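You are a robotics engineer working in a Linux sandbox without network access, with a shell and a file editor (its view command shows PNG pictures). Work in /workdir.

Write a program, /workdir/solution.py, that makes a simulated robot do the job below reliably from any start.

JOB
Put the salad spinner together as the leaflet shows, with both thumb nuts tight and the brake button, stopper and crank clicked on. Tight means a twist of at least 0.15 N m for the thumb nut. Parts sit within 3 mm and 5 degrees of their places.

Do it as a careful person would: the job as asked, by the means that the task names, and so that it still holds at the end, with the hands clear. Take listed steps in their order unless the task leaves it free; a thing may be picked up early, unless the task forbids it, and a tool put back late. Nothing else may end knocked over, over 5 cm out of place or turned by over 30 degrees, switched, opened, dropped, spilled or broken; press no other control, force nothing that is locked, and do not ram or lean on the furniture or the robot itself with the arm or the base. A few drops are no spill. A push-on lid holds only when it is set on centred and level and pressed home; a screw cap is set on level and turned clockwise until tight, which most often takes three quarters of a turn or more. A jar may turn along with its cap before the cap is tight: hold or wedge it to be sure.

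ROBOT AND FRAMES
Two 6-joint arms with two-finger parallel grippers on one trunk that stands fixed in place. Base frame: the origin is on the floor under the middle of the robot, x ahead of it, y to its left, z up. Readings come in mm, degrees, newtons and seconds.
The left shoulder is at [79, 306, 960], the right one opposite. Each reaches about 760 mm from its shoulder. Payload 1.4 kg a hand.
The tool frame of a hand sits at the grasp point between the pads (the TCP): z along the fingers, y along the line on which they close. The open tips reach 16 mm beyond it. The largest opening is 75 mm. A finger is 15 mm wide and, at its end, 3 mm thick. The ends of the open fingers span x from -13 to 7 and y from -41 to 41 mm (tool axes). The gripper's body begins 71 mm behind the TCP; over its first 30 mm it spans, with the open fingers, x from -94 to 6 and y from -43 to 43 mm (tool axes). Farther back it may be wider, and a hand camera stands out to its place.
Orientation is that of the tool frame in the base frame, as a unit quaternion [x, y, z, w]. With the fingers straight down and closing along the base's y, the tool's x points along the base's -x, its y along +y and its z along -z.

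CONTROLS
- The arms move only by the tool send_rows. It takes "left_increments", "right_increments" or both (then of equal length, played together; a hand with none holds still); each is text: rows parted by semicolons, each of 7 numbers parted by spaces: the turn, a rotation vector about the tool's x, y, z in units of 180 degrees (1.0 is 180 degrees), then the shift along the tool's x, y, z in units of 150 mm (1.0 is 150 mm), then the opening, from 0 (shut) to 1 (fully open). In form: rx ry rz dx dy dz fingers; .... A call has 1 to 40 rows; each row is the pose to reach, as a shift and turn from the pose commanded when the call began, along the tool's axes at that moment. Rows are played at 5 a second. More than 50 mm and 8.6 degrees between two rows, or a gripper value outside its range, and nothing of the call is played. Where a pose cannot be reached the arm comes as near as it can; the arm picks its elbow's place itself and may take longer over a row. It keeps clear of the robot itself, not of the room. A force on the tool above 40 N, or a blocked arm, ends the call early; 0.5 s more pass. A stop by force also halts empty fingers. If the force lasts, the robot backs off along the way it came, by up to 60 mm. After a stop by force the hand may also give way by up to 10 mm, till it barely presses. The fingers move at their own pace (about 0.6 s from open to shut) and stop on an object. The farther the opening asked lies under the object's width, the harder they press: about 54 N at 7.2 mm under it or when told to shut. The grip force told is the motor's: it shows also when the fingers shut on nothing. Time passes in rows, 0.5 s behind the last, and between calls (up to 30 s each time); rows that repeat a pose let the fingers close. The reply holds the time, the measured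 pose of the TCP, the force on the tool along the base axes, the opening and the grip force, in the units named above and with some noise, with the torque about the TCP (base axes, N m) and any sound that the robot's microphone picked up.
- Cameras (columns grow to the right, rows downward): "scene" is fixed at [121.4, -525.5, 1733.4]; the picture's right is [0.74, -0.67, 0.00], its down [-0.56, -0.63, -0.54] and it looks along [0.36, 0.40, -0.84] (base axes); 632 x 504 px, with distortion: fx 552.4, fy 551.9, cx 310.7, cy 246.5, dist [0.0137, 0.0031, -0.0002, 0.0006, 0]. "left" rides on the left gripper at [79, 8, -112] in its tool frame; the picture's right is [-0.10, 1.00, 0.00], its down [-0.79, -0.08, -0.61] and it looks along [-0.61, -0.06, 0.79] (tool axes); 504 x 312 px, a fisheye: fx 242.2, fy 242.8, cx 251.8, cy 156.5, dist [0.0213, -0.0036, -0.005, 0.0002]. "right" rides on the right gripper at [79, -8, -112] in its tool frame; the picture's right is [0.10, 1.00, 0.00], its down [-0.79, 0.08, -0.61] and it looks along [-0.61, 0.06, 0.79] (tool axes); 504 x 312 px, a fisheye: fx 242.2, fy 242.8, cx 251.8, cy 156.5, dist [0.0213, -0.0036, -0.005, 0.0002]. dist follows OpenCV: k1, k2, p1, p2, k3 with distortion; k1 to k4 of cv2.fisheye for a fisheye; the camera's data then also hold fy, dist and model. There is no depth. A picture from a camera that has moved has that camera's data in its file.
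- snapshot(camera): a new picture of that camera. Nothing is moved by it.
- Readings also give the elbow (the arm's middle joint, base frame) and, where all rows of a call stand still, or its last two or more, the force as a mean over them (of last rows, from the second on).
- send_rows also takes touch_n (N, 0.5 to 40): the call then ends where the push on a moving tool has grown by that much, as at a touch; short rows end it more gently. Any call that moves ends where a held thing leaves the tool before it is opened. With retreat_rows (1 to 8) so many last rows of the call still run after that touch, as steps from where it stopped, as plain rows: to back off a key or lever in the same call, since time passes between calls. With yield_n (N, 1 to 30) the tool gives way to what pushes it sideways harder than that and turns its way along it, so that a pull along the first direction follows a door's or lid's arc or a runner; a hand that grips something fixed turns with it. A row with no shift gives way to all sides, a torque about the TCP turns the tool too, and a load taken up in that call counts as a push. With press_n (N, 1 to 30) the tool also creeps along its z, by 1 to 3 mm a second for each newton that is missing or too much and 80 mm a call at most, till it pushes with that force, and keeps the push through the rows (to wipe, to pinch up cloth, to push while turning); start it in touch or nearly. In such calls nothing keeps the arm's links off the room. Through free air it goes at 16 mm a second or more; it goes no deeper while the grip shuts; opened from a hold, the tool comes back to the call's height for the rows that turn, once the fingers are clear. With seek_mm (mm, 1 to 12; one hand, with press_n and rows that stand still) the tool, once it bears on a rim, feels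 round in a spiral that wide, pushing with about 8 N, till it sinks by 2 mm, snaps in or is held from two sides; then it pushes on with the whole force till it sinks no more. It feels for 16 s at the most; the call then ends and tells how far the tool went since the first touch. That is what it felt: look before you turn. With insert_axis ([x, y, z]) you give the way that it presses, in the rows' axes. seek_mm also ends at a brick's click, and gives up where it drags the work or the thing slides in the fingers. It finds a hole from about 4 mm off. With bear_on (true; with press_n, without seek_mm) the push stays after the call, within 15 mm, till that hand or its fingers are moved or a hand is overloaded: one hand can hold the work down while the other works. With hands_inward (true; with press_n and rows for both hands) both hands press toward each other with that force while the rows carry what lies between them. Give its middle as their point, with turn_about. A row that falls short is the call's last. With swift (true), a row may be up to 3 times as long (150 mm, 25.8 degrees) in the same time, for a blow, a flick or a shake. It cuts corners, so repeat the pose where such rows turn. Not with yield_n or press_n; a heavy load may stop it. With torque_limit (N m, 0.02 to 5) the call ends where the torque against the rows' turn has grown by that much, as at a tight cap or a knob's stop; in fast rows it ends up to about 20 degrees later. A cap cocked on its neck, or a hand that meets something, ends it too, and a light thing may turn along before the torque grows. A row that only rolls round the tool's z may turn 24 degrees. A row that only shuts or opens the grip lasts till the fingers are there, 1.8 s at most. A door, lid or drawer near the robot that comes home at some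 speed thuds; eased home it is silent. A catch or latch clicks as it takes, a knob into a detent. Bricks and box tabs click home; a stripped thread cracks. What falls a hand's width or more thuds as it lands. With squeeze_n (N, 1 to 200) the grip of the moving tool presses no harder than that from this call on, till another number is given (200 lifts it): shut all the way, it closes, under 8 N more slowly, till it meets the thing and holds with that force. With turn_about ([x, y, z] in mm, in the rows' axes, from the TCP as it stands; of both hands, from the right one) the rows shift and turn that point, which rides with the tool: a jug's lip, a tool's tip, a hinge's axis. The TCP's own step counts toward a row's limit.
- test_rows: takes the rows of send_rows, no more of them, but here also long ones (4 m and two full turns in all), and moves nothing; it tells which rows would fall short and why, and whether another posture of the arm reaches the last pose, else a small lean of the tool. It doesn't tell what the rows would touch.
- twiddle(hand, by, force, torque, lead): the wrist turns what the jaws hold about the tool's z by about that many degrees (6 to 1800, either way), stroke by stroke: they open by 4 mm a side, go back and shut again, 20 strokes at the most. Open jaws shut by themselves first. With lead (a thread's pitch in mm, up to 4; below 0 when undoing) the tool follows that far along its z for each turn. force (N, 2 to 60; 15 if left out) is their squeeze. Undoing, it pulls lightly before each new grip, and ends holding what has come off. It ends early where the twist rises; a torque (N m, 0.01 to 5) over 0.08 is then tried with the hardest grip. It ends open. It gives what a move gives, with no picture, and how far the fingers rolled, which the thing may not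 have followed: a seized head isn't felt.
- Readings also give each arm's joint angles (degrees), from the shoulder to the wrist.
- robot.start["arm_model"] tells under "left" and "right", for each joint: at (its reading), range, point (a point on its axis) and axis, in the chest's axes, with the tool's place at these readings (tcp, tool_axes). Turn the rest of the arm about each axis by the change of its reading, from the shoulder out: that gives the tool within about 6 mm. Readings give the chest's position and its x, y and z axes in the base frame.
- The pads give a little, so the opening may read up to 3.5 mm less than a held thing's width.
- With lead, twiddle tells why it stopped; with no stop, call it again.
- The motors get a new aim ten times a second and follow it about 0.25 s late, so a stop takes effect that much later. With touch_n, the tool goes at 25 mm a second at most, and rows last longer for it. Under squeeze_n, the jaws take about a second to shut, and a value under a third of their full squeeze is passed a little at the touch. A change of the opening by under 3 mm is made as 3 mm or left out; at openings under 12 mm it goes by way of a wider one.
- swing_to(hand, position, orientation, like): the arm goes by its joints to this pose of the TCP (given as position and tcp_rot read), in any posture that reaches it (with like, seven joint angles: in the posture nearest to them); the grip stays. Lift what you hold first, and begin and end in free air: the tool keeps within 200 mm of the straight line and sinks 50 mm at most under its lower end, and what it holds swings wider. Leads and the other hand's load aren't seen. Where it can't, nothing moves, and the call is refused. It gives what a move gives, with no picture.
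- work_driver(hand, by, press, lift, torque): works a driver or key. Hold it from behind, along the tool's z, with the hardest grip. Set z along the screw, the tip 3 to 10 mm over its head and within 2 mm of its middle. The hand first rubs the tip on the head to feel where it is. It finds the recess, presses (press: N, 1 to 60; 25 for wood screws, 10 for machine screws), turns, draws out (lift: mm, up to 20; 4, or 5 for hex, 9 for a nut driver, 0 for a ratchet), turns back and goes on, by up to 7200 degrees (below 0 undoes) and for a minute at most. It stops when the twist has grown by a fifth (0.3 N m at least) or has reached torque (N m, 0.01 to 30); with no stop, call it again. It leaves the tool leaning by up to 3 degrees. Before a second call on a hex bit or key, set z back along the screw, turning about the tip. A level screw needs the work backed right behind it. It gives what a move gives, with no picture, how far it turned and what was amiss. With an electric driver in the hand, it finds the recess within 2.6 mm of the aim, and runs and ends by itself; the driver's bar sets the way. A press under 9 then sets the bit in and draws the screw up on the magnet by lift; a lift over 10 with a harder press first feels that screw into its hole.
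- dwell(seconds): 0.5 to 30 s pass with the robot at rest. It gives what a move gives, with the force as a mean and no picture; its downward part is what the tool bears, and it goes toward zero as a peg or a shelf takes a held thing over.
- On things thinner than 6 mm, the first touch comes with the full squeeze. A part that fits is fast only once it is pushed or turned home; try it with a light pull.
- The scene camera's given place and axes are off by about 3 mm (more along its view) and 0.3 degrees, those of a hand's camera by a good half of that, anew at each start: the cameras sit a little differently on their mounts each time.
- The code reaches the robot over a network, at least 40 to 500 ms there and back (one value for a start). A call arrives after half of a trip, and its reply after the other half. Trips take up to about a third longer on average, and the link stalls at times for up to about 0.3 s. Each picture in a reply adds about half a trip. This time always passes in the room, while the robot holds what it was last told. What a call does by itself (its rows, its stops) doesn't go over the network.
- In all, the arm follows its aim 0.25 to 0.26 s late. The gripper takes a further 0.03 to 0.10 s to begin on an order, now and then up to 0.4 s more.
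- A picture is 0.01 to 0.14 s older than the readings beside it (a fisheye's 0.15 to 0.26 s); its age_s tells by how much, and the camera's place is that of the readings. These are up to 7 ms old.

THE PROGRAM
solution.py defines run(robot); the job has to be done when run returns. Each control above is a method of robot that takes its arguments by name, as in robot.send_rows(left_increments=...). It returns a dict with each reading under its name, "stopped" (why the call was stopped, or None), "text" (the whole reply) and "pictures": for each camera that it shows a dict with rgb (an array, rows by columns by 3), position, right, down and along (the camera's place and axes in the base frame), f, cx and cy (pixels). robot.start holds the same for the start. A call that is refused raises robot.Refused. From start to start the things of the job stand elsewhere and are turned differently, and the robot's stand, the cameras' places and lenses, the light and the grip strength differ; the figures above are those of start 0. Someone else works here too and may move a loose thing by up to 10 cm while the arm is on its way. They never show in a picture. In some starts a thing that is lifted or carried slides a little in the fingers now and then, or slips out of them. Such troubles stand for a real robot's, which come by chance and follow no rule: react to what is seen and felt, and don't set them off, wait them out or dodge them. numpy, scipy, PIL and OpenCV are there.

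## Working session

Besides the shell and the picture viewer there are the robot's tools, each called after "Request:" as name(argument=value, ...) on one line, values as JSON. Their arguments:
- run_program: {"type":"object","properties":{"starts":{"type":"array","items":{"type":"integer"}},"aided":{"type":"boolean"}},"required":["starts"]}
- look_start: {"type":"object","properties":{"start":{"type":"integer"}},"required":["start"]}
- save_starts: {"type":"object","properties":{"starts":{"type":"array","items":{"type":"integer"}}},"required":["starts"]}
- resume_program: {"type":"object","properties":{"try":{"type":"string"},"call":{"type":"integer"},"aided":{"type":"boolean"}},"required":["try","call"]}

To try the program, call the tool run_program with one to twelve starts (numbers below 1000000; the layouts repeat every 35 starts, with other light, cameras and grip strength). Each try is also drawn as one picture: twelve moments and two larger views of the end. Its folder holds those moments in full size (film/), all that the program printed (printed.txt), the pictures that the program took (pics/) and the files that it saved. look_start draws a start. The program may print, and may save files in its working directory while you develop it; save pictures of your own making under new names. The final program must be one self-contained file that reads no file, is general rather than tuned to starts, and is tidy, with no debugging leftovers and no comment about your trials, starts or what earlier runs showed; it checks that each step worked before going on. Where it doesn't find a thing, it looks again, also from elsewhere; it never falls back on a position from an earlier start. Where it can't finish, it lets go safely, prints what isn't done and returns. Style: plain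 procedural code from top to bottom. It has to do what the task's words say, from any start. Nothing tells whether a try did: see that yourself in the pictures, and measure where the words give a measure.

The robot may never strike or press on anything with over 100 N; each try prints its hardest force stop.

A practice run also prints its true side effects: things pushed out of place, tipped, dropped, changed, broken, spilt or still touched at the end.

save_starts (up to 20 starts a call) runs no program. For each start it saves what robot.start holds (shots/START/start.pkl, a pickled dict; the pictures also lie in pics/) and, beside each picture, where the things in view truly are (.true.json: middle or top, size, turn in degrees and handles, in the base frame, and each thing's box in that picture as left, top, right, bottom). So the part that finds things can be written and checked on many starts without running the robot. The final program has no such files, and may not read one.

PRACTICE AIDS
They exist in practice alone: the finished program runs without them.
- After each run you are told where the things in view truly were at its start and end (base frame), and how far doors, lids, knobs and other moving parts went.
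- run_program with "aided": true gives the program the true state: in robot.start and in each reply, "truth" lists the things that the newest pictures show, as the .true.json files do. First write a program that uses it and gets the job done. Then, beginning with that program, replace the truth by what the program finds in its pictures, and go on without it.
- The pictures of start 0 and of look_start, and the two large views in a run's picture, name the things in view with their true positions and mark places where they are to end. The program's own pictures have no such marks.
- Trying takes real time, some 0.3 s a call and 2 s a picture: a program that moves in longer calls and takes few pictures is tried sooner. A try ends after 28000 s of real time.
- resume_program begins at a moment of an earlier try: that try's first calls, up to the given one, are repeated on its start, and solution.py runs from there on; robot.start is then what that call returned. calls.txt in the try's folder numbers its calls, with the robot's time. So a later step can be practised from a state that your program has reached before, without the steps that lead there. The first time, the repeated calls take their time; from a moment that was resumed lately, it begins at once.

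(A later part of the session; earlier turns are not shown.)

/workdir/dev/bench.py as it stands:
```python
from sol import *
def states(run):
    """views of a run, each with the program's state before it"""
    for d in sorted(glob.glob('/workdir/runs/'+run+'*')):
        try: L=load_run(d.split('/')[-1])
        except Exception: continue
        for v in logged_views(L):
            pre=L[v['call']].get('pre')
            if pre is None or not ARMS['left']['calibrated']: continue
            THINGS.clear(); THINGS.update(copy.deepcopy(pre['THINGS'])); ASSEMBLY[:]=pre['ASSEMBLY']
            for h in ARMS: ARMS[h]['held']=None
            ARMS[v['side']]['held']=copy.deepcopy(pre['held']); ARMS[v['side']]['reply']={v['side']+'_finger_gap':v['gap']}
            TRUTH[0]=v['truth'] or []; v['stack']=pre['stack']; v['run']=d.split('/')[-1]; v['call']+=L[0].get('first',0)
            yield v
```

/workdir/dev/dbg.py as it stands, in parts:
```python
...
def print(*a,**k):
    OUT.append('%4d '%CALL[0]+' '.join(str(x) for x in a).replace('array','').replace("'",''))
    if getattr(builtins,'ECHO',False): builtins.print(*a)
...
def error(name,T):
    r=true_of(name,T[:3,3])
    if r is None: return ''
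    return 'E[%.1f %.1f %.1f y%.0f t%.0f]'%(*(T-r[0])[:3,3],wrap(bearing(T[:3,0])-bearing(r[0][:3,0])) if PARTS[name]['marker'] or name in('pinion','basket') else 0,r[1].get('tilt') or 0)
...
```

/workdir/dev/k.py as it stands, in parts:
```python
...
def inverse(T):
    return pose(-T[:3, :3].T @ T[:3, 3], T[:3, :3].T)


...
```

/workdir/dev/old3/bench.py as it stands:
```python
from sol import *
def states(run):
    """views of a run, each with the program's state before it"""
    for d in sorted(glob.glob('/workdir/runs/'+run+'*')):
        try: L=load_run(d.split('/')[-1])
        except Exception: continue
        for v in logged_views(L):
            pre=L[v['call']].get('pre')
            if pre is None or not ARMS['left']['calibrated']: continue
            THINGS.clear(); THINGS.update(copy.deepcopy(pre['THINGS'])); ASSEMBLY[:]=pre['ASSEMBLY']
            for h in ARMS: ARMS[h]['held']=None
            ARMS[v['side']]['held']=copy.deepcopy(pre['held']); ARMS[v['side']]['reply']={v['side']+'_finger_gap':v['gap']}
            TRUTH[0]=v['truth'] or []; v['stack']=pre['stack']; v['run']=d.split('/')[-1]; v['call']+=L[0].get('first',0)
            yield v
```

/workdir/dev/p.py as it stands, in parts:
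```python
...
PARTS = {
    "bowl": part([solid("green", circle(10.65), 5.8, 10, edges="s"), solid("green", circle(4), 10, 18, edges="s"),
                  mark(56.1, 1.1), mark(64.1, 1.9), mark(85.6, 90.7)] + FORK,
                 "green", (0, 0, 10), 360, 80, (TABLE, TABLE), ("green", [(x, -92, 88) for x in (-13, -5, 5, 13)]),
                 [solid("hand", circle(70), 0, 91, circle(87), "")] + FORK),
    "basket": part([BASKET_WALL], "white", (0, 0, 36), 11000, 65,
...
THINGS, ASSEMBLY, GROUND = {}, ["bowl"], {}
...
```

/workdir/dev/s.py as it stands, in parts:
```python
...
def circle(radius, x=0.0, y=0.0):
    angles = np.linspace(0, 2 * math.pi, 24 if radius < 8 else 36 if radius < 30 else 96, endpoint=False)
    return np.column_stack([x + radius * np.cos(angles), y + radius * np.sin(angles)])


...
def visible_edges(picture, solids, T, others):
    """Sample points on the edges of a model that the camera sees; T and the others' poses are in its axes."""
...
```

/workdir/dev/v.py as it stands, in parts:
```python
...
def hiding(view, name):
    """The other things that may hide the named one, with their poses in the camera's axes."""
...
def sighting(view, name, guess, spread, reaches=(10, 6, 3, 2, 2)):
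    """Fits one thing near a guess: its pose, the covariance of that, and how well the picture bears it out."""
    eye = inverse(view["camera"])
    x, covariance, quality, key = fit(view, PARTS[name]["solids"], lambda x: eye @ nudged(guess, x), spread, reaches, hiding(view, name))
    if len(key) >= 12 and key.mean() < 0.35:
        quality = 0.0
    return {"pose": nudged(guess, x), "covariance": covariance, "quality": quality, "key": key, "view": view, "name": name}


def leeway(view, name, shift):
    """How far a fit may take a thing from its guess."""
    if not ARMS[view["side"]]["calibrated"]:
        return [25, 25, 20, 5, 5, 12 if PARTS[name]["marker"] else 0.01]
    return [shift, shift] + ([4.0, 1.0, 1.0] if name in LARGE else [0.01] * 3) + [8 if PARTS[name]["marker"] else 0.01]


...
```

View /tmp/a.png

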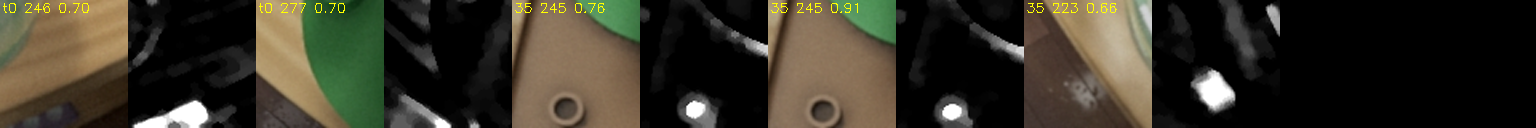

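```bash
cd /workdir/dev; cat > t50.py <<'E'
import glob,re,numpy as np
E=lambda l:np.array([float(x) for x in re.search(r'E\[(\S+) (\S+) (\S+)',l).groups()]) if 'E[' in l else None
rows={}
for d in sorted(glob.glob('/workdir/runs/03[5-9]*')+glob.glob('/workdir/runs/04*')):
    try: T=open(d+'/out.txt').read().split('\n')
    except Exception: continue
    held=base=None; first=None
    for l in T:
        w=l[5:].split()
        if not w: continue
        if w[0]=='held': held=E(l); first=None
        elif w[0]=='base': base=E(l)
        elif w[0]=='press' and first is None: first=re.search(r'\[(.*?)\]',l).group(1).split()[2]
        elif w[0]=='insert' and held is not None and base is not None:
            name=' '.join(w[1:w.index('try')]); h=float(w[-1]); r=held-base
            rows.setdefault(name,[]).append((d[-10:].replace('start',''),h,r,w[w.index('try')+1:-2]))
for n,R in rows.items():
    ok=[x for x in R if x[1]<3.5]
    print(n,len(ok),'ok: h-relz',np.round([x[1]-x[2][2] for x in ok],1),'\n    relxy',np.round([np.hypot(*x[2][:2]) for x in ok],1))
    for x in R:
        if x[1]>=3.5 and n!='lid': print('      stuck',x[0],'h',x[1],'rel',x[2].round(1),'true h %.1f'%(x[1]-x[2][2]),*x[3])
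E
python3 t50.py
```

```text
basket 8 ok: h-relz [-0.  -0.3  0.   0.5 -0.4 -0.2 -0.1 -0.8] 
    relxy [1.6 2.3 1.2 1.5 1.2 2.  0.2 1.6]
lid 12 ok: h-relz [ 1.2 -0.1  0.8  0.6  0.2 -0.5  0.2 -0.5  0.8 -0.2  1.2  1.3] 
    relxy [1.4 3.8 3.7 1.7 2.3 0.2 4.4 1.6 0.9 0.3 1.4 1.2]
pinion 12 ok: h-relz [-5.7 -1.2 -1.3 -0.7 -0.7 -1.9 -1.9 -1.9 -1.2 -1.5 -3.  -2.3] 
    relxy [2.8 0.3 1.  1.1 0.6 0.7 2.1 0.7 0.6 1.5 2.3 0.4]
idler gear 11 ok: h-relz [-1.1  0.  -1.6 -1.6  1.8 -1.2 -0.8 -1.4 -1.8 -0.5 -1.7] 
    relxy [0.4 0.6 0.6 0.8 2.1 0.3 2.4 1.2 1.7 1.9 0.9]
      stuck 036_0 h 4.3 rel [ 3.6 -0.3 -0.1] true h 4.4 0 0 0
      stuck 036_0 h 5.1 rel [3.5 0.  0.5] true h 4.6 0 0 0
      stuck 036_0 h 4.3 rel [ 3.1  0.4 -0.5] true h 4.8 2.5 0 0
      stuck 036_0 h 8.0 rel [ 3.2  0.2 -0.6] true h 8.6 -2.5 0 0
      stuck 036_0 h 4.9 rel [3.6 0.  0.3] true h 4.6 0 2.2 0
      stuck 036_0 h 4.6 rel [4.5 0.3 0.2] true h 4.4 0 -2.2 0
      stuck 036_0 h 6.0 rel [ 4.1 -0.2 -0.2] true h 6.2 5 0 0
      stuck 036_0 h 8.7 rel [ 4.2 -0.3 -0.4] true h 9.1 -5 0 0
      stuck 036_0 h 4.8 rel [ 2.9  0.3 -0.5] true h 5.3 3 2.5 0
      stuck 036_0 h 4.4 rel [ 4.  -0.3 -0.1] true h 4.5 -3 -2.5 0
      stuck 036_0 h 4.5 rel [ 3.6 -0.4 -0.2] true h 4.7 3 -2.5 0
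      stuck 036_0 h 8.4 rel [ 4.1  0.1 -0.1] true h 8.5 -3 2.5 0
      stuck 037_0 h 4.0 rel [-1.   0.9  0.9] true h 3.1 0 0 0
      stuck 037_0 h 4.1 rel [-1.2 -0.7  1.5] true h 2.6 0 0 0
      stuck 037_0 h 9.7 rel [-1.   0.2  0.8] true h 8.9 2.5 0 0
      stuck 037_0 h 4.2 rel [-1.6 -0.1  0.9] true h 3.3 -2.5 0 0
      stuck 037_0 h 4.1 rel [-1.  -0.6  1.4] true h 2.7 0 2.2 0
      stuck 38_57 h 9.7 rel [-1.2  0.1  2. ] true h 7.7 0 0 0
drive gear 11 ok: h-relz [-1.  -1.9 -1.  -0.8 -1.7 -2.2 -3.3 -1.9 -1.  -1.3 -0.9] 
    relxy [0.8 0.8 1.  2.7 0.9 1.8 1.1 0.6 2.1 0.8 0.1]
cover 10 ok: h-relz [-1.6 -1.5 -1.2 -1.9 -1.7 -2.7 -1.4 -1.  -2.  -3. ] 
    relxy [1.  0.9 0.9 0.9 3.6 1.7 1.7 0.9 1.7 2.5]
      stuck 38_35 h 16.7 rel [-0.1  3.1  1.7] true h 15.0 0 0 0
first nut 10 ok: h-relz [-1.7 -2.3 -2.7 -2.2 -1.2 -0.9 -1.5 -1.3 -1.7 -1. ] 
    relxy [1.7 1.6 1.4 1.5 1.1 0.9 1.5 0.7 1.3 2.4]
second nut 8 ok: h-relz [-0.5 -0.8 -1.2 -1.4 -1.4 -0.7 -1.4 -0.7] 
    relxy [0.8 1.  1.4 1.1 0.6 1.  0.6 2.4]
      stuck 36_31 h 3.7 rel [ 0.4 -0.5  2. ] true h 1.7 0 0 0
button 9 ok: h-relz [-0.7 -1.  -1.  -1.4 -1.4 -0.8 -1.  -1.3 -1.8] 
    relxy [1.1 0.4 0.3 1.5 0.8 2.2 1.1 1.2 1.5]
      stuck 38_43 h 8.0 rel [-0.3 -0.2  0.1] true h 7.9 0 0 0
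      stuck 38_43 h 7.4 rel [-0.8 -0.9  0.3] true h 7.1 0 0 0
      stuck 38_43 h 7.9 rel [ 0.1 -2.1  0.5] true h 7.4 2.5 0 0
stopper 9 ok: h-relz [ 1.1 -0.1  0.3 -0.2 -0.2 -0.4  0.7 -0.9  0.7] 
    relxy [1.6 2.3 0.7 0.7 0.3 0.7 1.4 1.4 1.7]
      stuck 38_43 h 5.2 rel [ 0.  -0.4 -0.5] true h 5.7 0 0 0
crank 9 ok: h-relz [ 0.4 -0.9  0.1  0.2 -0.4  1.1  0.3  0.8  1.4] 
    relxy [5.1 4.2 1.5 1.4 1.  1.  0.7 1.3 0.6]
      stuck 36_11 h 10.9 rel [-1.9 -4.3  1.2] true h 9.7 0 0 0
spring 8 ok: h-relz [ 2.3 -0.4 -2.1 -3.3 -0.9 -1.   3.5  0.5] 
    relxy [3.7 0.3 0.9 5.9 3.5 2.5 2.5 2.7]
      stuck 036_9 h 14.9 rel [ 1.1 -3.6  0.5] true h 14.4 0 0 0
      stuck 38_35 h 18.0 rel [-3.9 -3.8  3. ] true h 15.0 0 0 0
      stuck 38_35 h 15.4 rel [-5.4 -5.8  0.4] true h 15.0 0 0 0
      stuck 38_35 h 12.4 rel [-7.7 -7.3 -2.6] true h 15.0 2.5 0 0
      stuck 38_35 h 10.6 rel [-8.9 -8.5 -4.2] true h 14.8 -2.5 0 0
      stuck 38_35 h 13.1 rel [-7.7 -4.1 -1.8] true h 14.9 0 2.2 0
      stuck 38_35 h 16.6 rel [-5.  -1.4  2.1] true h 14.5 0 -2.2 0
      stuck 38_35 h 18.1 rel [-2.8 -1.7  3.2] true h 14.9 5 0 0
      stuck 38_35 h 18.3 rel [-2.9 -4.9  2.6] true h 15.7 -5 0 0
      stuck 38_35 h 18.9 rel [-2.9 -3.3  3.4] true h 15.5 3 2.5 0
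      stuck 38_53 h 12.5 rel [ 1.5  2.6 -2.6] true h 15.1 0 0 0
      stuck 38_53 h 12.2 rel [ 1.3  1.4 -2.1] true h 14.3 0 0 0
```

```bash
cd /workdir/dev; cat > t51.py <<'E'
import glob,re,numpy as np,sys
for d in sorted(sum((glob.glob('/workdir/runs/'+a+'*') for a in sys.argv[1:]),[])):
    try: T=open(d+'/out.txt').read().split('\n')
    except Exception: continue
    for l in T:
        w=l[5:].split()
        if w and w[0]=='held' and w[1]!='spring':
            x=np.array([float(a) for a in re.search(r'\[(.*?)\]',l).group(1).split()]); q=float(re.search(r'q(\d\.\d+)',l).group(1))
            t=re.search(r' t(\d+)\]',l)
            if np.abs(x[:3]).max()>2.5 or np.abs(x[3:5]).max()>2 or q<0.5 or (t and int(t.group(1))>3): print(d[-11:],l[:130])
E
python3 t51.py 035 036 038 | head -60; grep -B3 -A3 "left the tool" ../runs/038_start5[47]/out.txt | cut -c1-200
```

```text
035_start31   62   held bowl q0.28 [-0.9  2.5  0.1 -1.   1.   1.6] gap 4.8 E[3.3 -6.8 -3.7 y-4 t1]
035_start31   64   held bowl q0.26 [-0.5  1.1 -0.9  0.2  0.2  0. ] gap 4.8 E[-8.7 -2.2 -4.9 y-5 t3]
035_start31  248   held cover q0.91 [-3.8 -0.1  0.6 -0.3  0.3  0.2] gap 55.1 E[2.9 1.0 -0.5 y-0 t1]
035_start31  905   held crank q0.43 [-0.5 -2.5  0.   0.1  0.3 -0.8] gap 48.8 E[-2.6 -2.8 2.1 y1 t11]
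035_start33   59   held bowl q0.32 [-0.6 -0.8  1.4 -0.2  0.1 -0.7] gap 4.3 E[-3.6 2.7 -7.6 y3 t5]
035_start33   61   held bowl q0.33 [-1.1 -0.3  1.3  0.4 -0.6 -0.6] gap 4.3 E[-5.6 -2.2 -5.6 y4 t6]
035_start33  127   held lid q0.76 [ 1.5 -2.8 -1.6  1.1 -0.4 -3.4] gap 20.9 E[0.3 -2.2 4.6 y0 t1]
035_start33  180   held lid q0.73 [ 0.4 -1.2 -0.5  2.7 -1.3 -2.1] gap 20.4 E[-1.5 -0.7 5.1 y1 t1]
035_start33  499   held lid q0.76 [ 0.4 -1.8  0.4  3.5 -1.3 -2.1] gap 20.4 E[0.6 -1.6 4.3 y0 t3]
/035_start9   61   held bowl q0.26 [ 0.9  0.5 -0.5 -0.1  0.3 -1.8] gap 4.3 E[-6.7 3.1 -7.3 y3 t6]
/035_start9   63   held bowl q0.31 [ 1.4  1.2 -0.8 -0.3  0.8  0.4] gap 3.8 E[-5.4 -5.6 -4.2 y1 t7]
/035_start9  451   held drive gear q0.48 [ 1.   0.8 -0.   1.1 -0.3 -0. ] gap 8.2 E[2.0 4.4 0.7 y0 t1]
/035_start9  453   held drive gear q0.36 [ 0.4  2.7  0.  -0.2  0.1 -0. ] gap 8.2 E[4.3 0.8 -2.7 y0 t2]
/035_start9  455   held drive gear q0.40 [ 0.4  2.7  0.   0.   0.2 -0. ] gap 8.2 E[6.7 2.0 -1.6 y0 t1]
/035_start9  467   held drive gear q0.31 [-0.1  0.   0.  -0.1 -0.  -0. ] gap 8.3 E[6.5 1.6 -1.4 y0 t2]
/035_start9  484   held drive gear q0.35 [-0.7  0.4  0.  -0.3 -0.3  0. ] gap 8.3 E[5.6 2.9 -1.0 y0 t2]
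/035_start9  496   held drive gear q0.31 [-0.   0.7 -0.   0.   0.3  0. ] gap 8.2 E[5.3 2.3 -1.1 y0 t1]
/035_start9  510   held drive gear q0.30 [-0.2  0.6  0.   0.2  0.1 -0. ] gap 8.2 E[5.1 2.9 -1.6 y0 t1]
/035_start9  590   held drive gear q0.36 [-0.6  0.2 -0.   0.1 -0.2 -0. ] gap 8.3 E[3.0 5.7 6.4 y0 t21]
/035_start9  592   held drive gear q0.52 [-0.2 -0.6  0.   1.   0.   0. ] gap 8.3 E[4.3 2.2 3.3 y0 t21]
/035_start9  594   held drive gear q0.49 [-0.9  0.6 -0.   0.5 -0.1 -0. ] gap 8.3 E[4.1 3.1 3.8 y0 t20]
/035_start9  606   held drive gear q0.54 [-0.5 -0.4 -0.  -0.2 -0.2  0. ] gap 8.3 E[3.9 3.4 3.2 y0 t20]
/035_start9  620   held drive gear q0.47 [ 0.  -0.6 -0.   0.1 -0.1  0. ] gap 8.3 E[3.0 3.6 3.0 y0 t20]
/035_start9  634   held drive gear q0.51 [-0.2 -0.2 -0.  -0.2  0.4 -0. ] gap 8.3 E[2.1 3.1 3.4 y0 t20]
/035_start9  650   held drive gear q0.63 [-0.1  0.1  0.  -0.  -0.5  0. ] gap 8.3 E[3.5 2.8 3.3 y0 t20]
/036_start0   72   held basket q0.47 [-0.1 -0.5 -0.4 -0.2 -0.   0. ] gap 20.4 E[1.5 -0.3 1.8 y-1 t2]
/036_start0  108   held lid q0.75 [-0.7 -0.3  0.3  0.4  0.2  0.4] gap 20.7 E[-0.1 0.3 0.4 y-1 t4]
/036_start0  185   held idler gear q0.80 [-1.4  0.7 -0.   0.7 -0.5 -0. ] gap 17.4 E[6.6 3.0 2.1 y0 t4]
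036_start11   61   held bowl q0.27 [ 0.2  1.3  1.1 -0.4 -0.6  0.4] gap 4.5 E[-3.0 7.7 -0.8 y4 t3]
036_start11   63   held bowl q0.33 [ 0.2 -0.4  0.2  0.6 -0.6  1.1] gap 4.5 E[-5.9 2.9 -0.4 y4 t3]
036_start11   83   held bowl q0.19 [-0.9 -2.2 -0.3 -0.3  0.2  4.8] gap 4.2 E[-5.1 2.0 -5.2 y-2 t6]
036_start11   85   held bowl q0.23 [ 0.4 -2.2  1.  -0.9 -0.1  0.4] gap 4.2 E[-3.9 -0.4 -5.2 y-2 t3]
036_start11  244   held drive gear q0.47 [ 1.   0.3  0.   0.9  0.3 -0. ] gap 8.6 E[-0.3 -1.2 0.2 y0 t1]
036_start11  319   held first nut q0.48 [-0.1 -0.   0.  -0.1 -0.1  0. ] gap 23.4 E[0.5 -2.3 4.2 y0 t1]
036_start11  321   held first nut q0.48 [ 0.1  0.1  0.  -0.   0.2 -0. ] gap 23.4 E[0.8 -2.9 4.1 y0 t2]
036_start31   61   held bowl q0.63 [ 1.7  6.4 -0.7 -2.9 -2.  -3.3] gap 4.1 E[2.3 -2.1 0.4 y-6 t2]
036_start31   63   held bowl q0.70 [-0.4 -0.6 -0.3 -1.3  0.5  2.2] gap 4.1 E[-1.2 -3.8 1.2 y-4 t4]
036_start31  175   held lid q0.77 [ 2.  -1.7 -2.  -0.5  0.2 -3. ] gap 20.7 E[0.1 2.0 3.2 y-0 t4]
036_start31  192   held lid q0.73 [ 2.1 -2.3 -2.3 -2.8  0.3 -3.3] gap 20.4 E[1.1 0.0 2.0 y-1 t4]
036_start31  358   held first nut q0.66 [ 0.   0.4 -0.   0.4 -0.8 -0. ] gap 23.3 E[1.9 -0.7 4.9 y0 t4]
036_start31  610   held second nut q0.73 [ 0.3 -0.2 -0.  -0.4  0.2  0. ] gap 23.7 E[1.3 -0.4 2.7 y0 t5]
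036_start33   59   held bowl q0.46 [ 0.7 -0.2  1.3  0.4  1.3 -1.4] gap 3.8 E[-5.3 -0.2 -8.1 y1 t5]
036_start33   61   held bowl q0.45 [-0.6  0.4  0.6  0.1  0.  -0. ] gap 3.8 E[-5.8 -2.4 -5.6 y1 t6]
036_start33  125   held lid q0.60 [ 1.6 -3.4 -1.9  1.  -0.2 -4.1] gap 20.6 E[0.7 -2.1 4.0 y1 t0]
036_start33  224   held drive gear q0.42 [-0.7  0.   0.   0.6 -0.5 -0. ] gap 8.4 E[-0.7 1.2 0.2 y0 t1]
/036_start9   62   held bowl q0.44 [ 1.  -2.5 -0.3 -0.6  1.8 -1.2] gap 3.8 E[-5.0 -1.7 -7.3 y-0 t5]
/036_start9   64   held bowl q0.36 [ 0.2 -0.6 -0.1 -0.2 -0.2 -0.2] gap 3.8 E[-1.7 -2.1 -5.5 y-0 t6]
/036_start9  237   held drive gear q0.39 [-0.3  0.1 -0.   0.6  0.1 -0. ] gap 8.3 E[-0.8 4.2 0.8 y0 t2]
/036_start9  239   held drive gear q0.47 [-0.2 -0.2 -0.   0.4 -0.3 -0. ] gap 8.3 E[3.2 0.5 -2.0 y0 t1]
038_start35  145   held bowl q0.31 [ 0.7  0.8  0.4 -0.2  0.1  0.1] gap 4.3 E[-3.8 -6.4 -5.0 y-2 t6]
038_start35  147   held bowl q0.36 [ 0.5  3.   1.9  0.1 -0.9 -1. ] gap 4.3 E[-1.3 -5.8 -5.2 y-2 t4]
038_start35  368   held cover q0.91 [ 0.1 -0.6 -1.   0.7  0.8  0.1] gap 18.5 E[-0.7 1.9 2.9 y1 t4]
038_start43   59   held bowl q0.37 [-0.7  0.   0.2 -1.2 -0.5  2.7] gap 4.0 E[-4.8 -4.8 -4.7 y-3 t5]
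038_start43   61   held bowl q0.43 [-0.6 -0.4  0.3 -1.9  0.6  3.3] gap 4.0 E[-4.4 -1.4 -5.3 y1 t5]
038_start48   62   held bowl q0.16 [ 0.1  1.2  1.  -1.1  0.   2.8] gap 3.8 E[-4.3 -0.6 -6.0 y-1 t6]
038_start48   64   held bowl q0.15 [ 0.2  1.   1.6 -0.7  1.4  2.4] gap 3.8 E[-3.7 0.8 -5.7 y-1 t6]
038_start48  150   held lid q0.75 [ 1.4 -2.8 -3.1 -3.4  2.6 -3.3] gap 20.2 E[-1.5 -2.0 1.9 y-0 t5]
038_start48  165   held lid q0.72 [ 0.5 -0.2 -1.5 -3.1  1.7 -0.5] gap 20.2 E[-0.9 -1.6 1.2 y0 t4]
038_start48  182   held lid q0.76 [ 0.4  0.  -1.4 -2.9  1.5 -0.2] gap 20.5 E[-0.6 -1.9 1.8 y-0 t4]
038_start48  199   held lid q0.74 [ 0.2  0.2 -0.9 -2.3  1.3  0. ] gap 20.5 E[-1.7 -0.6 2.1 y0 t4]
../runs/038_start54/out.txt- 100   pick look lid q0.84 [-0.1 -0.1 -0.2 -0.1 -0.   0.2] E[-3.6 -3.1 -0.2 y-1 t0]
../runs/038_start54/out.txt- 101     off [-0.46  1.03] [-7.6  0.5  0.6  0.3]
../runs/038_start54/out.txt- 103   lowered 2 [ 0.6 -1.3  0.7 -0.3  0.1 -0.3] [-0.1, 0.0, 1.3]
../runs/038_start54/out.txt: 105   !! stopped in row 8 (right hand): the held thing left the tool; the commanded pose is now the measured one None
../runs/038_start54/out.txt: 105 trouble: the right arm was stopped: stopped in row 8 (right hand): the held thing left the tool; the commanded pose is now the measured one
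../runs/038_start54/out.txt- 111   look bowl right (q0.65, ([ 0.9, -0.3, -4.1,  0.7,  0.5,  2.6]), E[4.0 -2.8 -3.9 y-3 t0])
../runs/038_start54/out.txt- 113   look lid right (q0.80, ([-1.3,  1.4,  0.1, -0.6,  0.3,  0.3]), E[-4.4 -4.6 -0.2 y-2 t0])
../runs/038_start54/out.txt- 113 plan lid right cost 1.2 grip [-54.   0.   3.] q [-13.  50. -11. -53.   6.  16.] [ 26.  46. -21. -38.  -5. -25.] tilt 16
--
../runs/038_start57/out.txt-  91     arrive [ 0.5 -1.   0.1]
../runs/038_start57/out.txt-  91     off [-0.51  0.95] [-7.1  0.1  0.8 -0. ]
../runs/038_start57/out.txt-  93   lowered 2 [ 0.6 -1.1  0.5 -0.  -0.  -0.1] [-2.1, -0.2, 0.9]
../runs/038_start57/out.txt:  95   !! stopped in row 12 (left hand): the held thing left the tool; the commanded pose is now the measured one None
../runs/038_start57/out.txt:  95 trouble: the left arm was stopped: stopped in row 12 (left hand): the held thing left the tool; the commanded pose is now the measured one
../runs/038_start57/out.txt- 102   look bowl right (q0.87, ([ 0. ,  0.1, -0.8,  0.1, -0. ,  0. ]), E[1.2 0.7 0.2 y0 t0])
../runs/038_start57/out.txt- 105   look basket left (q0.88, ([ 1.2, -1. , -0.2,  0.2, -0.4, -0. ]), E[1.2 1.0 -1.9 y2 t0])
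../runs/038_start57/out.txt- 105 plan basket left cost 4.1 grip [ 0.  0. 55.] q [  3.  49. -14. -67.   1.  -2.] [-41.  50. -18. -63.  -8. -16.] tilt 32Exception ignored on flushing sys.stdout:
BrokenPipeError: [Errno 32] Broken pipe
```

```bash
cd /workdir/dev; grep -E "look|base|held|insert|plan|trouble|==|check|sites" ../runs/038_start54/out.txt | cut -c1-170 | head -75
```

```text
  46   look spring right (q0.73, ([ 1.1,  1.9,  0. ,  0. , -0. , -0. ]), E[-0.2 0.9 0.0 y0 t0])
  48   look spring right (q0.81, ([ 0. , -0.8, -0. ,  0. ,  0. , -0. ]), E[-0.2 0.1 -0.0 y0 t0])
  48 == parts call 48 t 92.3
  50   look bowl right (q0.80, ([ 3.2, -2.8, -0.3,  0.2,  0.2, -1.3]), E[2.9 -2.3 0.2 y-2 t0])
  50 sites 360 now 59 best 50 [ 487. -146.] -92
  50 == bowl call 50 t 95.3
  52   look bowl right (q0.74, ([ 0.5, -0.9, -0.1,  0.1,  0.2, -0.2]), E[3.4 -3.2 0.1 y-2 t0])
  55   look basket left (q0.83, ([-0.6, -0.2, -2.4, -0.1, -0. ,  0. ]), E[1.3 -0.2 -2.9 y-0 t0])
  55 plan basket left cost 6.9 grip [ 0.  0. 55.] q [-13.  29.  25. -94. -10. -12.] [-49.  57. -29. -70.   9.  12.] tilt 40
  57   pick look basket q0.86 [ 0.4  0.5  2.  -0.5 -0.4 -0. ] E[1.7 0.3 -0.9 y-0 t0]
  59   pick look basket q0.75 [-0.3  1.1 -0.3 -0.5 -0.3 -0. ] E[1.4 1.4 -1.2 y-0 t0]
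  65   held basket q0.55 [ 1.5 -0.2  0.5 -0.7  0.  -0. ] gap 20.8 E[0.1 0.4 -0.0 y-0 t2]
  67   held basket q0.48 [-0.7  0.3  0.9  0.2  1.2  0. ] gap 20.8 E[5.7 1.5 1.1 y-0 t2]
  67   base bowl (q0.87, ([ 3.4,  0.5, -1.4,  0.2, -0. ,  2.3]), E[6.8 -2.7 -1.3 y1 t0])
  69   held basket q0.41 [ 0.3 -0.1 -0.7  0.2 -0.5  0. ] gap 20.8 E[4.5 1.6 0.9 y-0 t1]
  69   base bowl None
  84   insert basket try 0 0 0 height 1.5
  90   base bowl (q0.88, ([-4.3,  0.6,  1.5,  0. ,  0.3, -1.8]), E[2.5 -2.1 0.1 y-1 t0])
  90   check basket right True q0.81 [-0.1  0.2  0.1 -0.  -0.  -0. ] R[0.0 -0.3 1.0 y1 t0]
  90 == basket call 90 t 199.9
  92   look bowl right (q0.64, ([ 0.5, -0.4, -1.6, -0.4,  0.2, -0.8]), E[3.1 -2.5 -1.5 y-2 t0])
  94   look lid right (q0.82, ([-2.8, -1.7,  0.7, -0.4,  0.1, -1.1]), E[-4.4 -3.5 0.1 y-1 t0])
  94 plan lid right cost 1.2 grip [-54.   0.   3.] q [-13.  52. -14. -52.   6.  16.] [ 26.  46. -21. -38.  -5. -24.] tilt 16
  96   base bowl (q0.78, ([-0. , -0.4, -0.7,  0.3, -0.4, -3.5]), E[3.1 -2.9 -2.2 y-6 t0])
  96   base basket (q0.78, ([-0. ,  0.5,  2.4, -0. , -0.1,  0. ]), E[3.4 -2.5 -0.8 y-7 t0])
  98   pick look lid q0.83 [ 0.9  0.6 -0.1 -0.2  0.   0. ] E[-3.5 -3.0 -0.0 y-1 t0]
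 100   pick look lid q0.84 [-0.1 -0.1 -0.2 -0.1 -0.   0.2] E[-3.6 -3.1 -0.2 y-1 t0]
 105   !! stopped in row 8 (right hand): the held thing left the tool; the commanded pose is now the measured one None
 105 trouble: the right arm was stopped: stopped in row 8 (right hand): the held thing left the tool; the commanded pose is now the measured one
 111   look bowl right (q0.65, ([ 0.9, -0.3, -4.1,  0.7,  0.5,  2.6]), E[4.0 -2.8 -3.9 y-3 t0])
 113   look lid right (q0.80, ([-1.3,  1.4,  0.1, -0.6,  0.3,  0.3]), E[-4.4 -4.6 -0.2 y-2 t0])
 113 plan lid right cost 1.2 grip [-54.   0.   3.] q [-13.  50. -11. -53.   6.  16.] [ 26.  46. -21. -38.  -5. -25.] tilt 16
 115   base bowl (q0.77, ([ 0. ,  0. ,  1.2,  0.2, -1. , -5.1]), E[4.0 -2.7 -2.7 y-8 t0])
 115   base basket (q0.79, ([-0.8,  0.7,  2.8,  0.1, -0.2, -0. ]), E[3.5 -2.1 -0.9 y-9 t0])
 117   pick look lid q0.86 [ 1.   1.7 -0.1 -0.2  0.1  0.3] E[-3.4 -2.8 -0.3 y-1 t0]
 119   pick look lid q0.83 [-0.  -0.6  0.2 -0.3  0.1  0. ] E[-3.4 -3.4 -0.1 y-1 t0]
 125   held lid q0.77 [ 0.1 -0.6  0.  -0.3 -0.   0.1] gap 21.1 E[-3.5 -3.3 -0.2 y-1 t2]
 127   held lid q0.74 [-0.   0.   0.   0.  -0.  -0.1] gap 21.1 E[3.1 -3.8 0.1 y-1 t1]
 129   held lid q0.76 [ 0.   0.  -0.   0.1 -0.1  0.1] gap 21.1 E[2.8 -3.4 0.7 y-1 t1]
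 146   insert lid try 0 0 0 height 6.4
 150   held lid q0.77 [ 0.3 -0.4 -0.5  0.4  3.7  0.2] gap 21.1 E[2.1 -1.4 -0.2 y-1 t5]
 165   insert lid try 0 0 0 height 6.3
 169   held lid q0.74 [ 0.2 -0.2 -0.8  0.3  3.8 -0. ] gap 21.1 E[2.4 -2.2 -0.3 y-1 t5]
 183   insert lid try 2.5 0 0 height 6.3
 187   held lid q0.72 [ 0.4 -0.4 -0.9  0.6  3.5 -0.1] gap 21.1 E[2.0 -1.8 0.2 y-2 t5]
 204   insert lid try -2.5 0 0 height 7.0
 208   held lid q0.73 [ 0.3 -0.1 -0.8  0.4  4.3  0.4] gap 21.1 E[2.7 -2.7 -0.0 y-1 t5]
 220   insert lid try 0 2.2 0 height 6.6
 224   held lid q0.64 [ 0.3 -0.5 -0.7  0.7  3.9  0.5] gap 21.1 E[2.8 -2.9 -0.3 y-2 t5]
 241   insert lid try 0 -2.2 0 height 6.2
 245   held lid q0.61 [ 0.3 -0.4 -0.8  0.4  3.9  0.2] gap 21.1 E[3.2 -1.7 -0.5 y-2 t5]
 256   insert lid try 5 0 0 height 22.1
 260   held lid q0.64 [0.  0.1 0.  0.4 0.1 0.2] gap 21.1 E[2.4 -0.8 0.6 y-1 t2]
 277   insert lid try -5 0 0 height 5.5
 281   held lid q0.36 [ 0.1 -0.5 -0.8  0.6  1.4  0.3] gap 21.1 E[4.1 -3.0 -0.6 y-2 t5]
 296   insert lid try 3 2.5 0 height 6.4
 300   held lid q0.31 [ 0.4 -1.2 -1.5  0.1  1.6 -0.4] gap 21.1 E[4.1 -2.7 0.2 y-1 t5]
 312   insert lid try -3 -2.5 0 height 6.3
 316   held lid q0.34 [ 0.3 -0.7 -1.5  0.4  1.5 -0.5] gap 21.1 E[4.7 -2.7 -0.1 y-1 t5]
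 329   insert lid try 3 -2.5 0 height 6.1
 333   held lid q0.37 [ 0.6 -1.1 -2.   0.3  2.5 -1. ] gap 21.1 E[4.5 -0.9 0.2 y-0 t5]
 346   insert lid try -3 2.5 0 height 5.2
 348 trouble: the lid wont go into its place
 359   look bowl right (q0.64, ([ 1.4,  1.4, -3.9,  0.7,  0.4,  4.3]), E[3.5 -2.6 -3.8 y-3 t0])
 361   look lid right (q0.81, ([-4.6,  0.9,  0.4, -0.4,  0.3, -0.8]), E[-5.3 -3.6 0.4 y-1 t0])
 361 plan lid right cost 1.2 grip [-54.   0.   3.] q [-13.  50. -10. -53.   6.  16.] [ 26.  47. -22. -37.  -6. -26.] tilt 16
 363   base bowl None
 363   base basket (q0.80, ([-0.7, -0.1,  4.1,  0. , -0.2, -0. ]), E[3.1 -1.8 -0.7 y-4 t0])
 365   pick look lid q0.81 [ 1.2  0.6 -0.5 -0.2  0.1  0. ] E[-4.1 -3.0 -0.1 y-1 t0]
 367   pick look lid q0.80 [ 0.1 -0.1 -0.3 -0.3  0.   0.2] E[-3.9 -3.1 -0.4 y-1 t0]
 374   held lid q0.79 [ 0.2 -0.5 -0.1 -0.2  0.1 -0. ] gap 21.1 E[-3.9 -3.6 -0.2 y-1 t3]
 376   held lid q0.76 [-0.  -0.  -0.   0.1  0.  -0. ] gap 21.1 E[2.5 -3.1 -0.4 y-2 t1]
 378   held lid q0.79 [-0.  -0.   0.  -0.  -0.   0.1] gap 21.1 E[2.3 -2.9 -0.2 y-1 t1]
 394   insert lid try 0 0 0 height 1.7
 399   check lid right True q0.80 [ 0.3 -1.3  1.1  0.3  0.2  0.3] R[1.0 0.0 1.2 y-0 t0]
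```

```bash
cd /workdir/dev; grep -E "look|base|held|insert|plan|trouble|==|check|sites|rub|press" ../runs/038_start48/out.txt | awk '$1>=125 && $1<=240' | cut -c1-150 | head -60; grep -E "look|base|held|insert|plan|trouble|==|check|sites" ../runs/038_start64/out.txt | cut -c1-170 | head -30
```

```text
 128   held lid q0.78 [ 0.2 -0.3 -0.2 -0.   0.4  0.1] gap 20.5 E[-0.9 2.0 -0.2 y0 t2]
 130   held lid q0.70 [-0.1 -0.   0.2 -0.1  0.2 -0.1] gap 20.5 E[0.2 -2.5 1.9 y-0 t1]
 132   held lid q0.75 [ 0.  -0.  -0.   0.   0.  -0.1] gap 20.5 E[0.3 -2.7 2.2 y-0 t1]
 140     press 0 4.0 [-0.7  0.9  6.6 -0.1  0.2  0.1] F [1.1, 1.4, -0.4] 
 141     press 0 4.0 [-0.1  0.8  6.4  0.   0.2  0.1] F [0.5, 0.9, 0.8] 
 142     press 2 4.0 [0.  0.8 5.9 0.  0.2 0.1] F [1.3, 2.2, 4.2] 
 143     press 4 0.0 [0.  0.7 5.8 0.1 0.2 0. ] F [0.6, 1.3, 3.5] 
 144     rub [ 3.3  2.1  5.7  0.5 -0.8 -0.1]
 145     press 2 4.0 [ 3.3  2.1  5.6  0.5 -0.8 -0.1] F [0.8, 0.5, 3.2] 
 146     press 4 0.0 [ 3.1  1.9  5.6  0.4 -0.8 -0.1] F [-0.1, -1.2, 1.2] 
 146   insert lid try 0 0 0 height 5.6
 150   held lid q0.75 [ 1.4 -2.8 -3.1 -3.4  2.6 -3.3] gap 20.2 E[-1.5 -2.0 1.9 y-0 t5]
 155     press 0 4.0 [-0.5 -0.1  6.3 -0.1  0.3 -0.1] F [0.3, 0.4, -1.6] 
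 156     press 0 4.0 [-0.1  0.8  5.8  0.1  0.1 -0. ] F [-0.4, 0.6, 0.6] 
 157     press 2 4.0 [ 0.2  0.3  5.6  0.   0.  -0.1] F [0.6, 0.1, 1.4] 
 158     press 4 0.0 [ 0.3  0.1  5.5  0.   0.  -0.1] F [0.3, 0.2, 0.6] 
 159     rub [ 1.7  0.1  5.4  0.3 -0.5 -0.3]
 160     press 2 4.0 [ 2.   0.1  5.3  0.3 -0.5 -0.3] F [-0.3, -0.2, 0.8] 
 161     press 4 0.0 [ 1.5  0.4  5.2  0.2 -0.5 -0.2] F [0.0, -0.4, 0.6] 
 161   insert lid try 0 0 0 height 5.2
 165   held lid q0.72 [ 0.5 -0.2 -1.5 -3.1  1.7 -0.5] gap 20.2 E[-0.9 -1.6 1.2 y0 t4]
 172     press 0 4.0 [-1.  -0.9  6.9 -0.2  0.2  0.1] F [0.9, -0.5, -1.8] 
 173     press 0 4.0 [-0.1 -0.4  5.7 -0.   0.1  0. ] F [-1.2, -0.6, -0.1] 
 174     press 2 4.0 [-0.2 -0.6  5.4 -0.1  0.1  0. ] F [-0.3, -0.1, 1.1] 
 175     press 4 0.0 [-0.3 -0.5  5.5 -0.1  0.   0.1] F [-0.9, -0.4, 0.7] 
 176     rub [ 0.4 -0.8  5.9 -0.1 -0.1 -0.1]
 177     press 2 4.0 [ 0.3 -0.6  5.5 -0.  -0.2 -0.2] F [0.6, 1.2, 1.8] 
 178     press 4 0.0 [ 0.2 -0.7  5.5 -0.1 -0.2 -0.2] F [-0.1, 0.6, 2.6] 
 178   insert lid try 2.5 0 0 height 5.5
 182   held lid q0.76 [ 0.4  0.  -1.4 -2.9  1.5 -0.2] gap 20.5 E[-0.6 -1.9 1.8 y-0 t4]
 188     press 0 4.0 [0.  1.5 7.4 0.  0.  0.1] F [0.2, 0.7, -1.7] 
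 189     press 0 4.0 [ 0.6  0.8  5.8  0.1 -0.2  0.2] F [-0.2, 0.4, -1.5] 
 190     press 0 4.0 [ 0.5  1.1  5.3  0.1 -0.4  0.2] F [-0.2, 0.0, -1.1] 
 191     press 2 4.0 [ 1.8  0.8  4.6  0.3 -0.4  0. ] F [0.6, 0.0, 1.4] 
 192     press 4 0.0 [ 1.2  0.8  4.7  0.2 -0.4  0. ] F [0.1, 0.0, 1.3] 
 193     rub [ 2.   1.9  4.7  0.3 -0.3 -0. ]
 194     press 2 4.0 [ 2.3  1.7  4.4  0.3 -0.4 -0.1] F [-0.5, -0.7, 1.2] 
 195     press 4 0.0 [ 2.3  1.8  4.3  0.4 -0.4  0. ] F [1.4, 0.8, 1.5] 
 195   insert lid try -2.5 0 0 height 4.3
 199   held lid q0.74 [ 0.2  0.2 -0.9 -2.3  1.3  0. ] gap 20.5 E[-1.7 -0.6 2.1 y0 t4]
 204     press 0 4.0 [ 0.5  0.   7.9  0.   0.1 -0.2] F [0.9, 1.1, -1.2] 
 205     press 0 4.0 [ 1.3  0.   6.8  0.3 -0.2 -0.2] F [0.3, -0.1, -1.2] 
 206     press 2 4.0 [ 0.6  0.   5.8  0.  -0.2 -0.1] F [0.2, 0.7, 1.6] 
 207     press 4 0.0 [ 1.  -0.5  5.8 -0.  -0.1 -0.2] F [1.1, -0.1, 0.4] 
 208     rub [ 2.7  1.   5.3  0.2 -0.4  0.1]
 209     press 2 4.0 [ 2.7  1.   5.   0.2 -0.5  0.1] F [-0.2, 0.3, 0.3] 
 210     press 4 0.0 [ 2.2  0.6  5.2  0.  -0.4  0. ] F [0.2, -0.5, 1.4] 
 210   insert lid try 0 2.2 0 height 5.2
 214   held lid q0.77 [ 0.4  0.1 -1.1 -2.7  1.6 -0.2] gap 20.5 E[-0.1 -1.6 1.8 y-0 t5]
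 218     press 0 4.0 [-0.4  0.   4.3 -0.3  0.1  0.2] F [0.4, 1.0, -1.3] 
 219     press 0 4.0 [-0.9  1.1  2.5  0.  -0.   0.3] F [0.1, 0.7, -0.4] 
 220     press 0 2.5 [-0.3  0.8  1.9  0.2  0.   0.1] F [-0.2, 0.1, -1.0] 
 221     press 2 1.9 [-0.9  0.9  1.9  0.1  0.   0.1] F [1.3, 0.4, 1.0] 
 222     press 4 0.0 [-0.8  0.4  1.6  0.1  0.1  0.1] F [0.2, 0.8, 2.2] 
 223     rub [-1.   1.2  1.3  0.3  0.5 -0.1]
 224     press 2 1.3 [-0.9  1.1  1.   0.4  0.4 -0.1] F [0.5, 0.1, 1.0] 
 225     press 4 0.0 [-1.3  1.   1.1  0.2  0.4 -0.1] F [0.1, -0.9, 1.7] 
 225   insert lid try 0 -2.2 0 height 1.1
 230   check lid right True q0.79 [ 2.4 -0.9  0.   0.6  0.2 -0.4] R[0.8 0.7 1.2 y-1 t0]
 232   look lid right (q0.77, ([ 2.4, -0.8,  0. ,  0.6,  0.2, -0.3]), E[1.0 -2.2 1.3 y-0 t0])
  46   look spring right (q0.53, ([ 3.5,  1.3,  0. , -0. ,  0. ,  0. ]), E[2.4 2.0 0.0 y0 t0])
  48   look spring right (q0.81, ([-2.7, -0.4, -0. ,  0. , -0. ,  0. ]), E[-0.3 1.6 0.0 y0 t0])
  48 == parts call 48 t 104.3
  50   look bowl right (q0.95, ([ 0.1,  0.4,  0.1,  0.1,  0.1, -0.4]), E[0.4 2.3 0.6 y-0 t0])
  50 sites 360 now 103 best 20 [ 403. -141.] 65
  50 plan bowl right cost 0.2 grip [-63.96 -53.67  74.  ] q [  8.  39.  -3. -35.  10.   3.] [ 15.  28.  15. -44.  10.  -9.] tilt 10
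  52   pick look bowl q0.89 [-2.1  0.6 -0.2 -0.1  0.5  0.5] E[-1.7 2.8 0.3 y0 t0]
  54   pick look bowl q0.85 [ 1.2 -0.2  0.7 -0.1  0.4 -0.3] E[-0.5 2.6 1.1 y-0 t0]
  59   held bowl q0.23 [ 0.8  0.9  0.1  0.3 -0.1 -1. ] gap 4.2 E[-6.3 1.4 -4.2 y1 t6]
  61   held bowl q0.24 [0.1 0.4 0.5 0.1 0.3 0.5] gap 4.2 E[-5.6 2.1 -4.2 y1 t5]
  70   look bowl right (q0.76, ([ 2.8,  6.1,  0.3,  0.1,  0.1, -1.3]), E[0.1 2.4 0.8 y-0 t0])
  70 sites 360 now 24 best 23 [ 352. -104.] 59
  70 == bowl call 70 t 152.6
  72   look bowl right (q0.79, ([-0.3,  0.3, -0.1,  0.3,  0.1,  0.1]), E[-0.3 2.7 0.8 y-0 t0])
  75   look basket left (q0.91, ([ 0.6, -2.4, -3. ,  0.2,  0.2, -0. ]), E[-1.1 -0.0 -3.5 y0 t0])
  75 plan basket left cost 1.3 grip [ 0.  0. 55.] q [-14.  34.   7. -59.  -1.  -5.] [-55.  51. -25. -43.   2.   4.] tilt 16
  77   pick look basket q0.91 [ 0.5  0.7 -0.1 -0.   0.2  0. ] E[-0.6 0.7 -3.7 y0 t0]
  79   pick look basket q0.91 [-0.2 -0.3  0.2  0.1  0.1  0. ] E[-0.7 0.4 -3.4 y0 t0]
  88   held basket q0.87 [-0.4 -0.   0.4  0.3  0.3  0. ] gap 20.3 E[-2.1 1.2 -2.2 y0 t2]
  90   held basket q0.74 [-0.1  0.1 -0.1 -0.  -0.1  0. ] gap 20.3 E[1.9 1.8 3.2 y1 t1]
  90   base bowl (q0.96, ([ 1.2, -2.3,  2.2, -0.5,  0.4, -1.2]), E[1.0 0.4 2.9 y-1 t0])
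  92   held basket q0.71 [-0.   0.   0.1 -0.  -0.   0. ] gap 20.3 E[0.3 1.3 3.5 y1 t1]
  92   base bowl (q0.92, ([-0.3, -0.8,  0.7, -0.7,  0.3,  1.5]), E[0.7 -0.3 3.6 y0 t0])
 102   insert basket try 0 0 0 height -0.9
 108   base bowl None
 108   check basket right False q0.88 [-2.   2.3 -2.6 -0.2  0.3 -0. ] R[0.3 0.9 1.0 y180 t0]
 110   base bowl None
 110   check basket right False q0.75 [-1.3  3.1 -2.6  0.5  0.2  0. ] R[0.3 0.9 1.0 y180 t0]
 112   base bowl None
 112   check basket right False q0.83 [-1.   3.  -3.1  0.  -0.1 -0. ] R[0.3 0.9 1.0 y180 t0]
```

```bash
cd /workdir/dev; grep -E "look|base|sites" ../runs/038_start48/out.txt | awk '$1>=48 && $1<=125' | cut -c1-150; cat > t52.py <<'E'
from bench import *
# overlays of bowl fits
want=eval(sys.argv[1]); I=[]
for run in sorted({r for r,c in want}):
  for v in states(run):
    if (run,v['call']) not in want: continue
    s=sighting(v,'bowl',THINGS['bowl'],leeway(v,'bowl',6))
    e=visible_edges(v['picture'],PARTS['bowl']['solids'],inverse(v['camera'])@s['pose'],hiding(v,'bowl')+v['hand'])
    z=1.5; im=cv2.resize(v['picture']['rgb'][...,::-1],None,fx=z,fy=z,interpolation=cv2.INTER_CUBIC)
    for p in e['pixel']: cv2.circle(im,tuple(np.round((p+.5)*z-.5).astype(int)),1,(0,0,255),-1)
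    im=im[::-1,::-1].copy()[60:]; cv2.putText(im,'%s %d q%.2f key %d/%d sd%.1f %s'%(run[-2:],v['call'],s['quality'],s['key'].sum(),len(s['key']),s['covariance'][5,5]**.5,error('bowl',s['pose'])),(2,16),0,.55,(0,255,255)); I.append(im)
cols=2
while len(I)%cols: I.append(I[0]*0)
cv2.imwrite('/tmp/a.png',np.vstack([np.hstack(I[i:i+cols]) for i in range(0,len(I),cols)]))
E
python3 t52.py "[('038_start54',92),('038_start54',96),('038_start54',111),('038_start54',115),('038_start64',108),('038_start64',112)]"
```

```text
  48   look spring right (q0.61, ([ 0. ,  0.4,  0. , -0. ,  0. ,  0. ]), E[0.0 1.2 -0.0 y0 t0])
  50   look bowl right (q0.86, ([-0.8, -0.1,  0.7, -0. ,  0.3,  0. ]), E[-0.9 0.4 1.2 y0 t0])
  50 sites 360 now 97 best 6 [436. -22.] 17
  53   pick look bowl q0.81 [ 1.  -1.7 -0.7 -0.2  0.3  0.3] E[0.2 -1.3 0.5 y0 t0]
  55   pick look bowl q0.80 [-0.  -0.4 -0.2 -0.2  0.3 -0.2] E[0.1 -1.7 0.4 y0 t0]
  74   look bowl right (q0.89, ([-4. , -4.2,  1.2,  0.3,  0.2,  0.6]), E[0.1 -0.4 2.4 y-0 t0])
  74 sites 312 now 6 best 5 [314. -38.] -44
  76   look bowl right (q0.89, ([ 0.3, -0.4, -0.1,  0.4,  0.1,  0.1]), E[0.5 -0.8 2.2 y-0 t0])
  79   look basket left (q0.91, ([ 0.9, -1. , -1.3,  0.4, -0.2, -0. ]), E[-0.0 -0.2 -1.8 y-0 t0])
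  81   pick look basket q0.91 [-1.1  1.3  0.   0.3  0.3  0. ] E[-1.1 1.1 -1.8 y-0 t0]
  83   pick look basket q0.89 [ 0.7  0.  -0.2  0.4  0.2 -0. ] E[-0.5 1.1 -2.0 y-0 t0]
  92   base bowl (q0.96, ([ 0.6,  0.1,  0.2, -0.4,  0.4, -0.3]), E[1.1 -0.7 2.4 y-1 t0])
  94   base bowl (q0.94, ([-1.2, -1.1,  0.4, -0.5,  0.6,  0.5]), E[-0.1 -1.7 2.8 y-0 t0])
 109   base bowl (q0.90, ([-0.4,  0.7, -0.9,  0.2, -0.1, -0.2]), E[-0.3 -0.9 1.9 y-0 t0])
 111   look bowl right (q0.84, ([ 0.4,  0.8, -0.1,  0.5,  0.1,  0. ]), E[0.0 -0.1 1.9 y-0 t0])
 113   look lid right (q0.84, ([ 0.6,  0.3,  0.1, -0.2,  0.1, -0.1]), E[0.3 -0.0 -0.5 y-0 t0])
 115   base bowl (q0.88, ([-1.1, -0.8,  0.4,  0.3,  0.2, -1.6]), E[-1.1 -0.9 2.3 y-2 t0])
 115   base basket (q0.91, ([-0.2, -0.7,  0.2,  0.3,  0.1, -0. ]), E[-0.8 -1.1 1.5 y-2 t0])
 117   pick look lid q0.83 [-0.2  2.6 -0.1 -0.3  0.4  0.1] E[0.1 2.6 -0.6 y0 t0]
 119   pick look lid q0.79 [-0.2 -0.1  0.1 -0.2  0.3  0. ] E[-0.1 2.5 -0.5 y0 t0]
```

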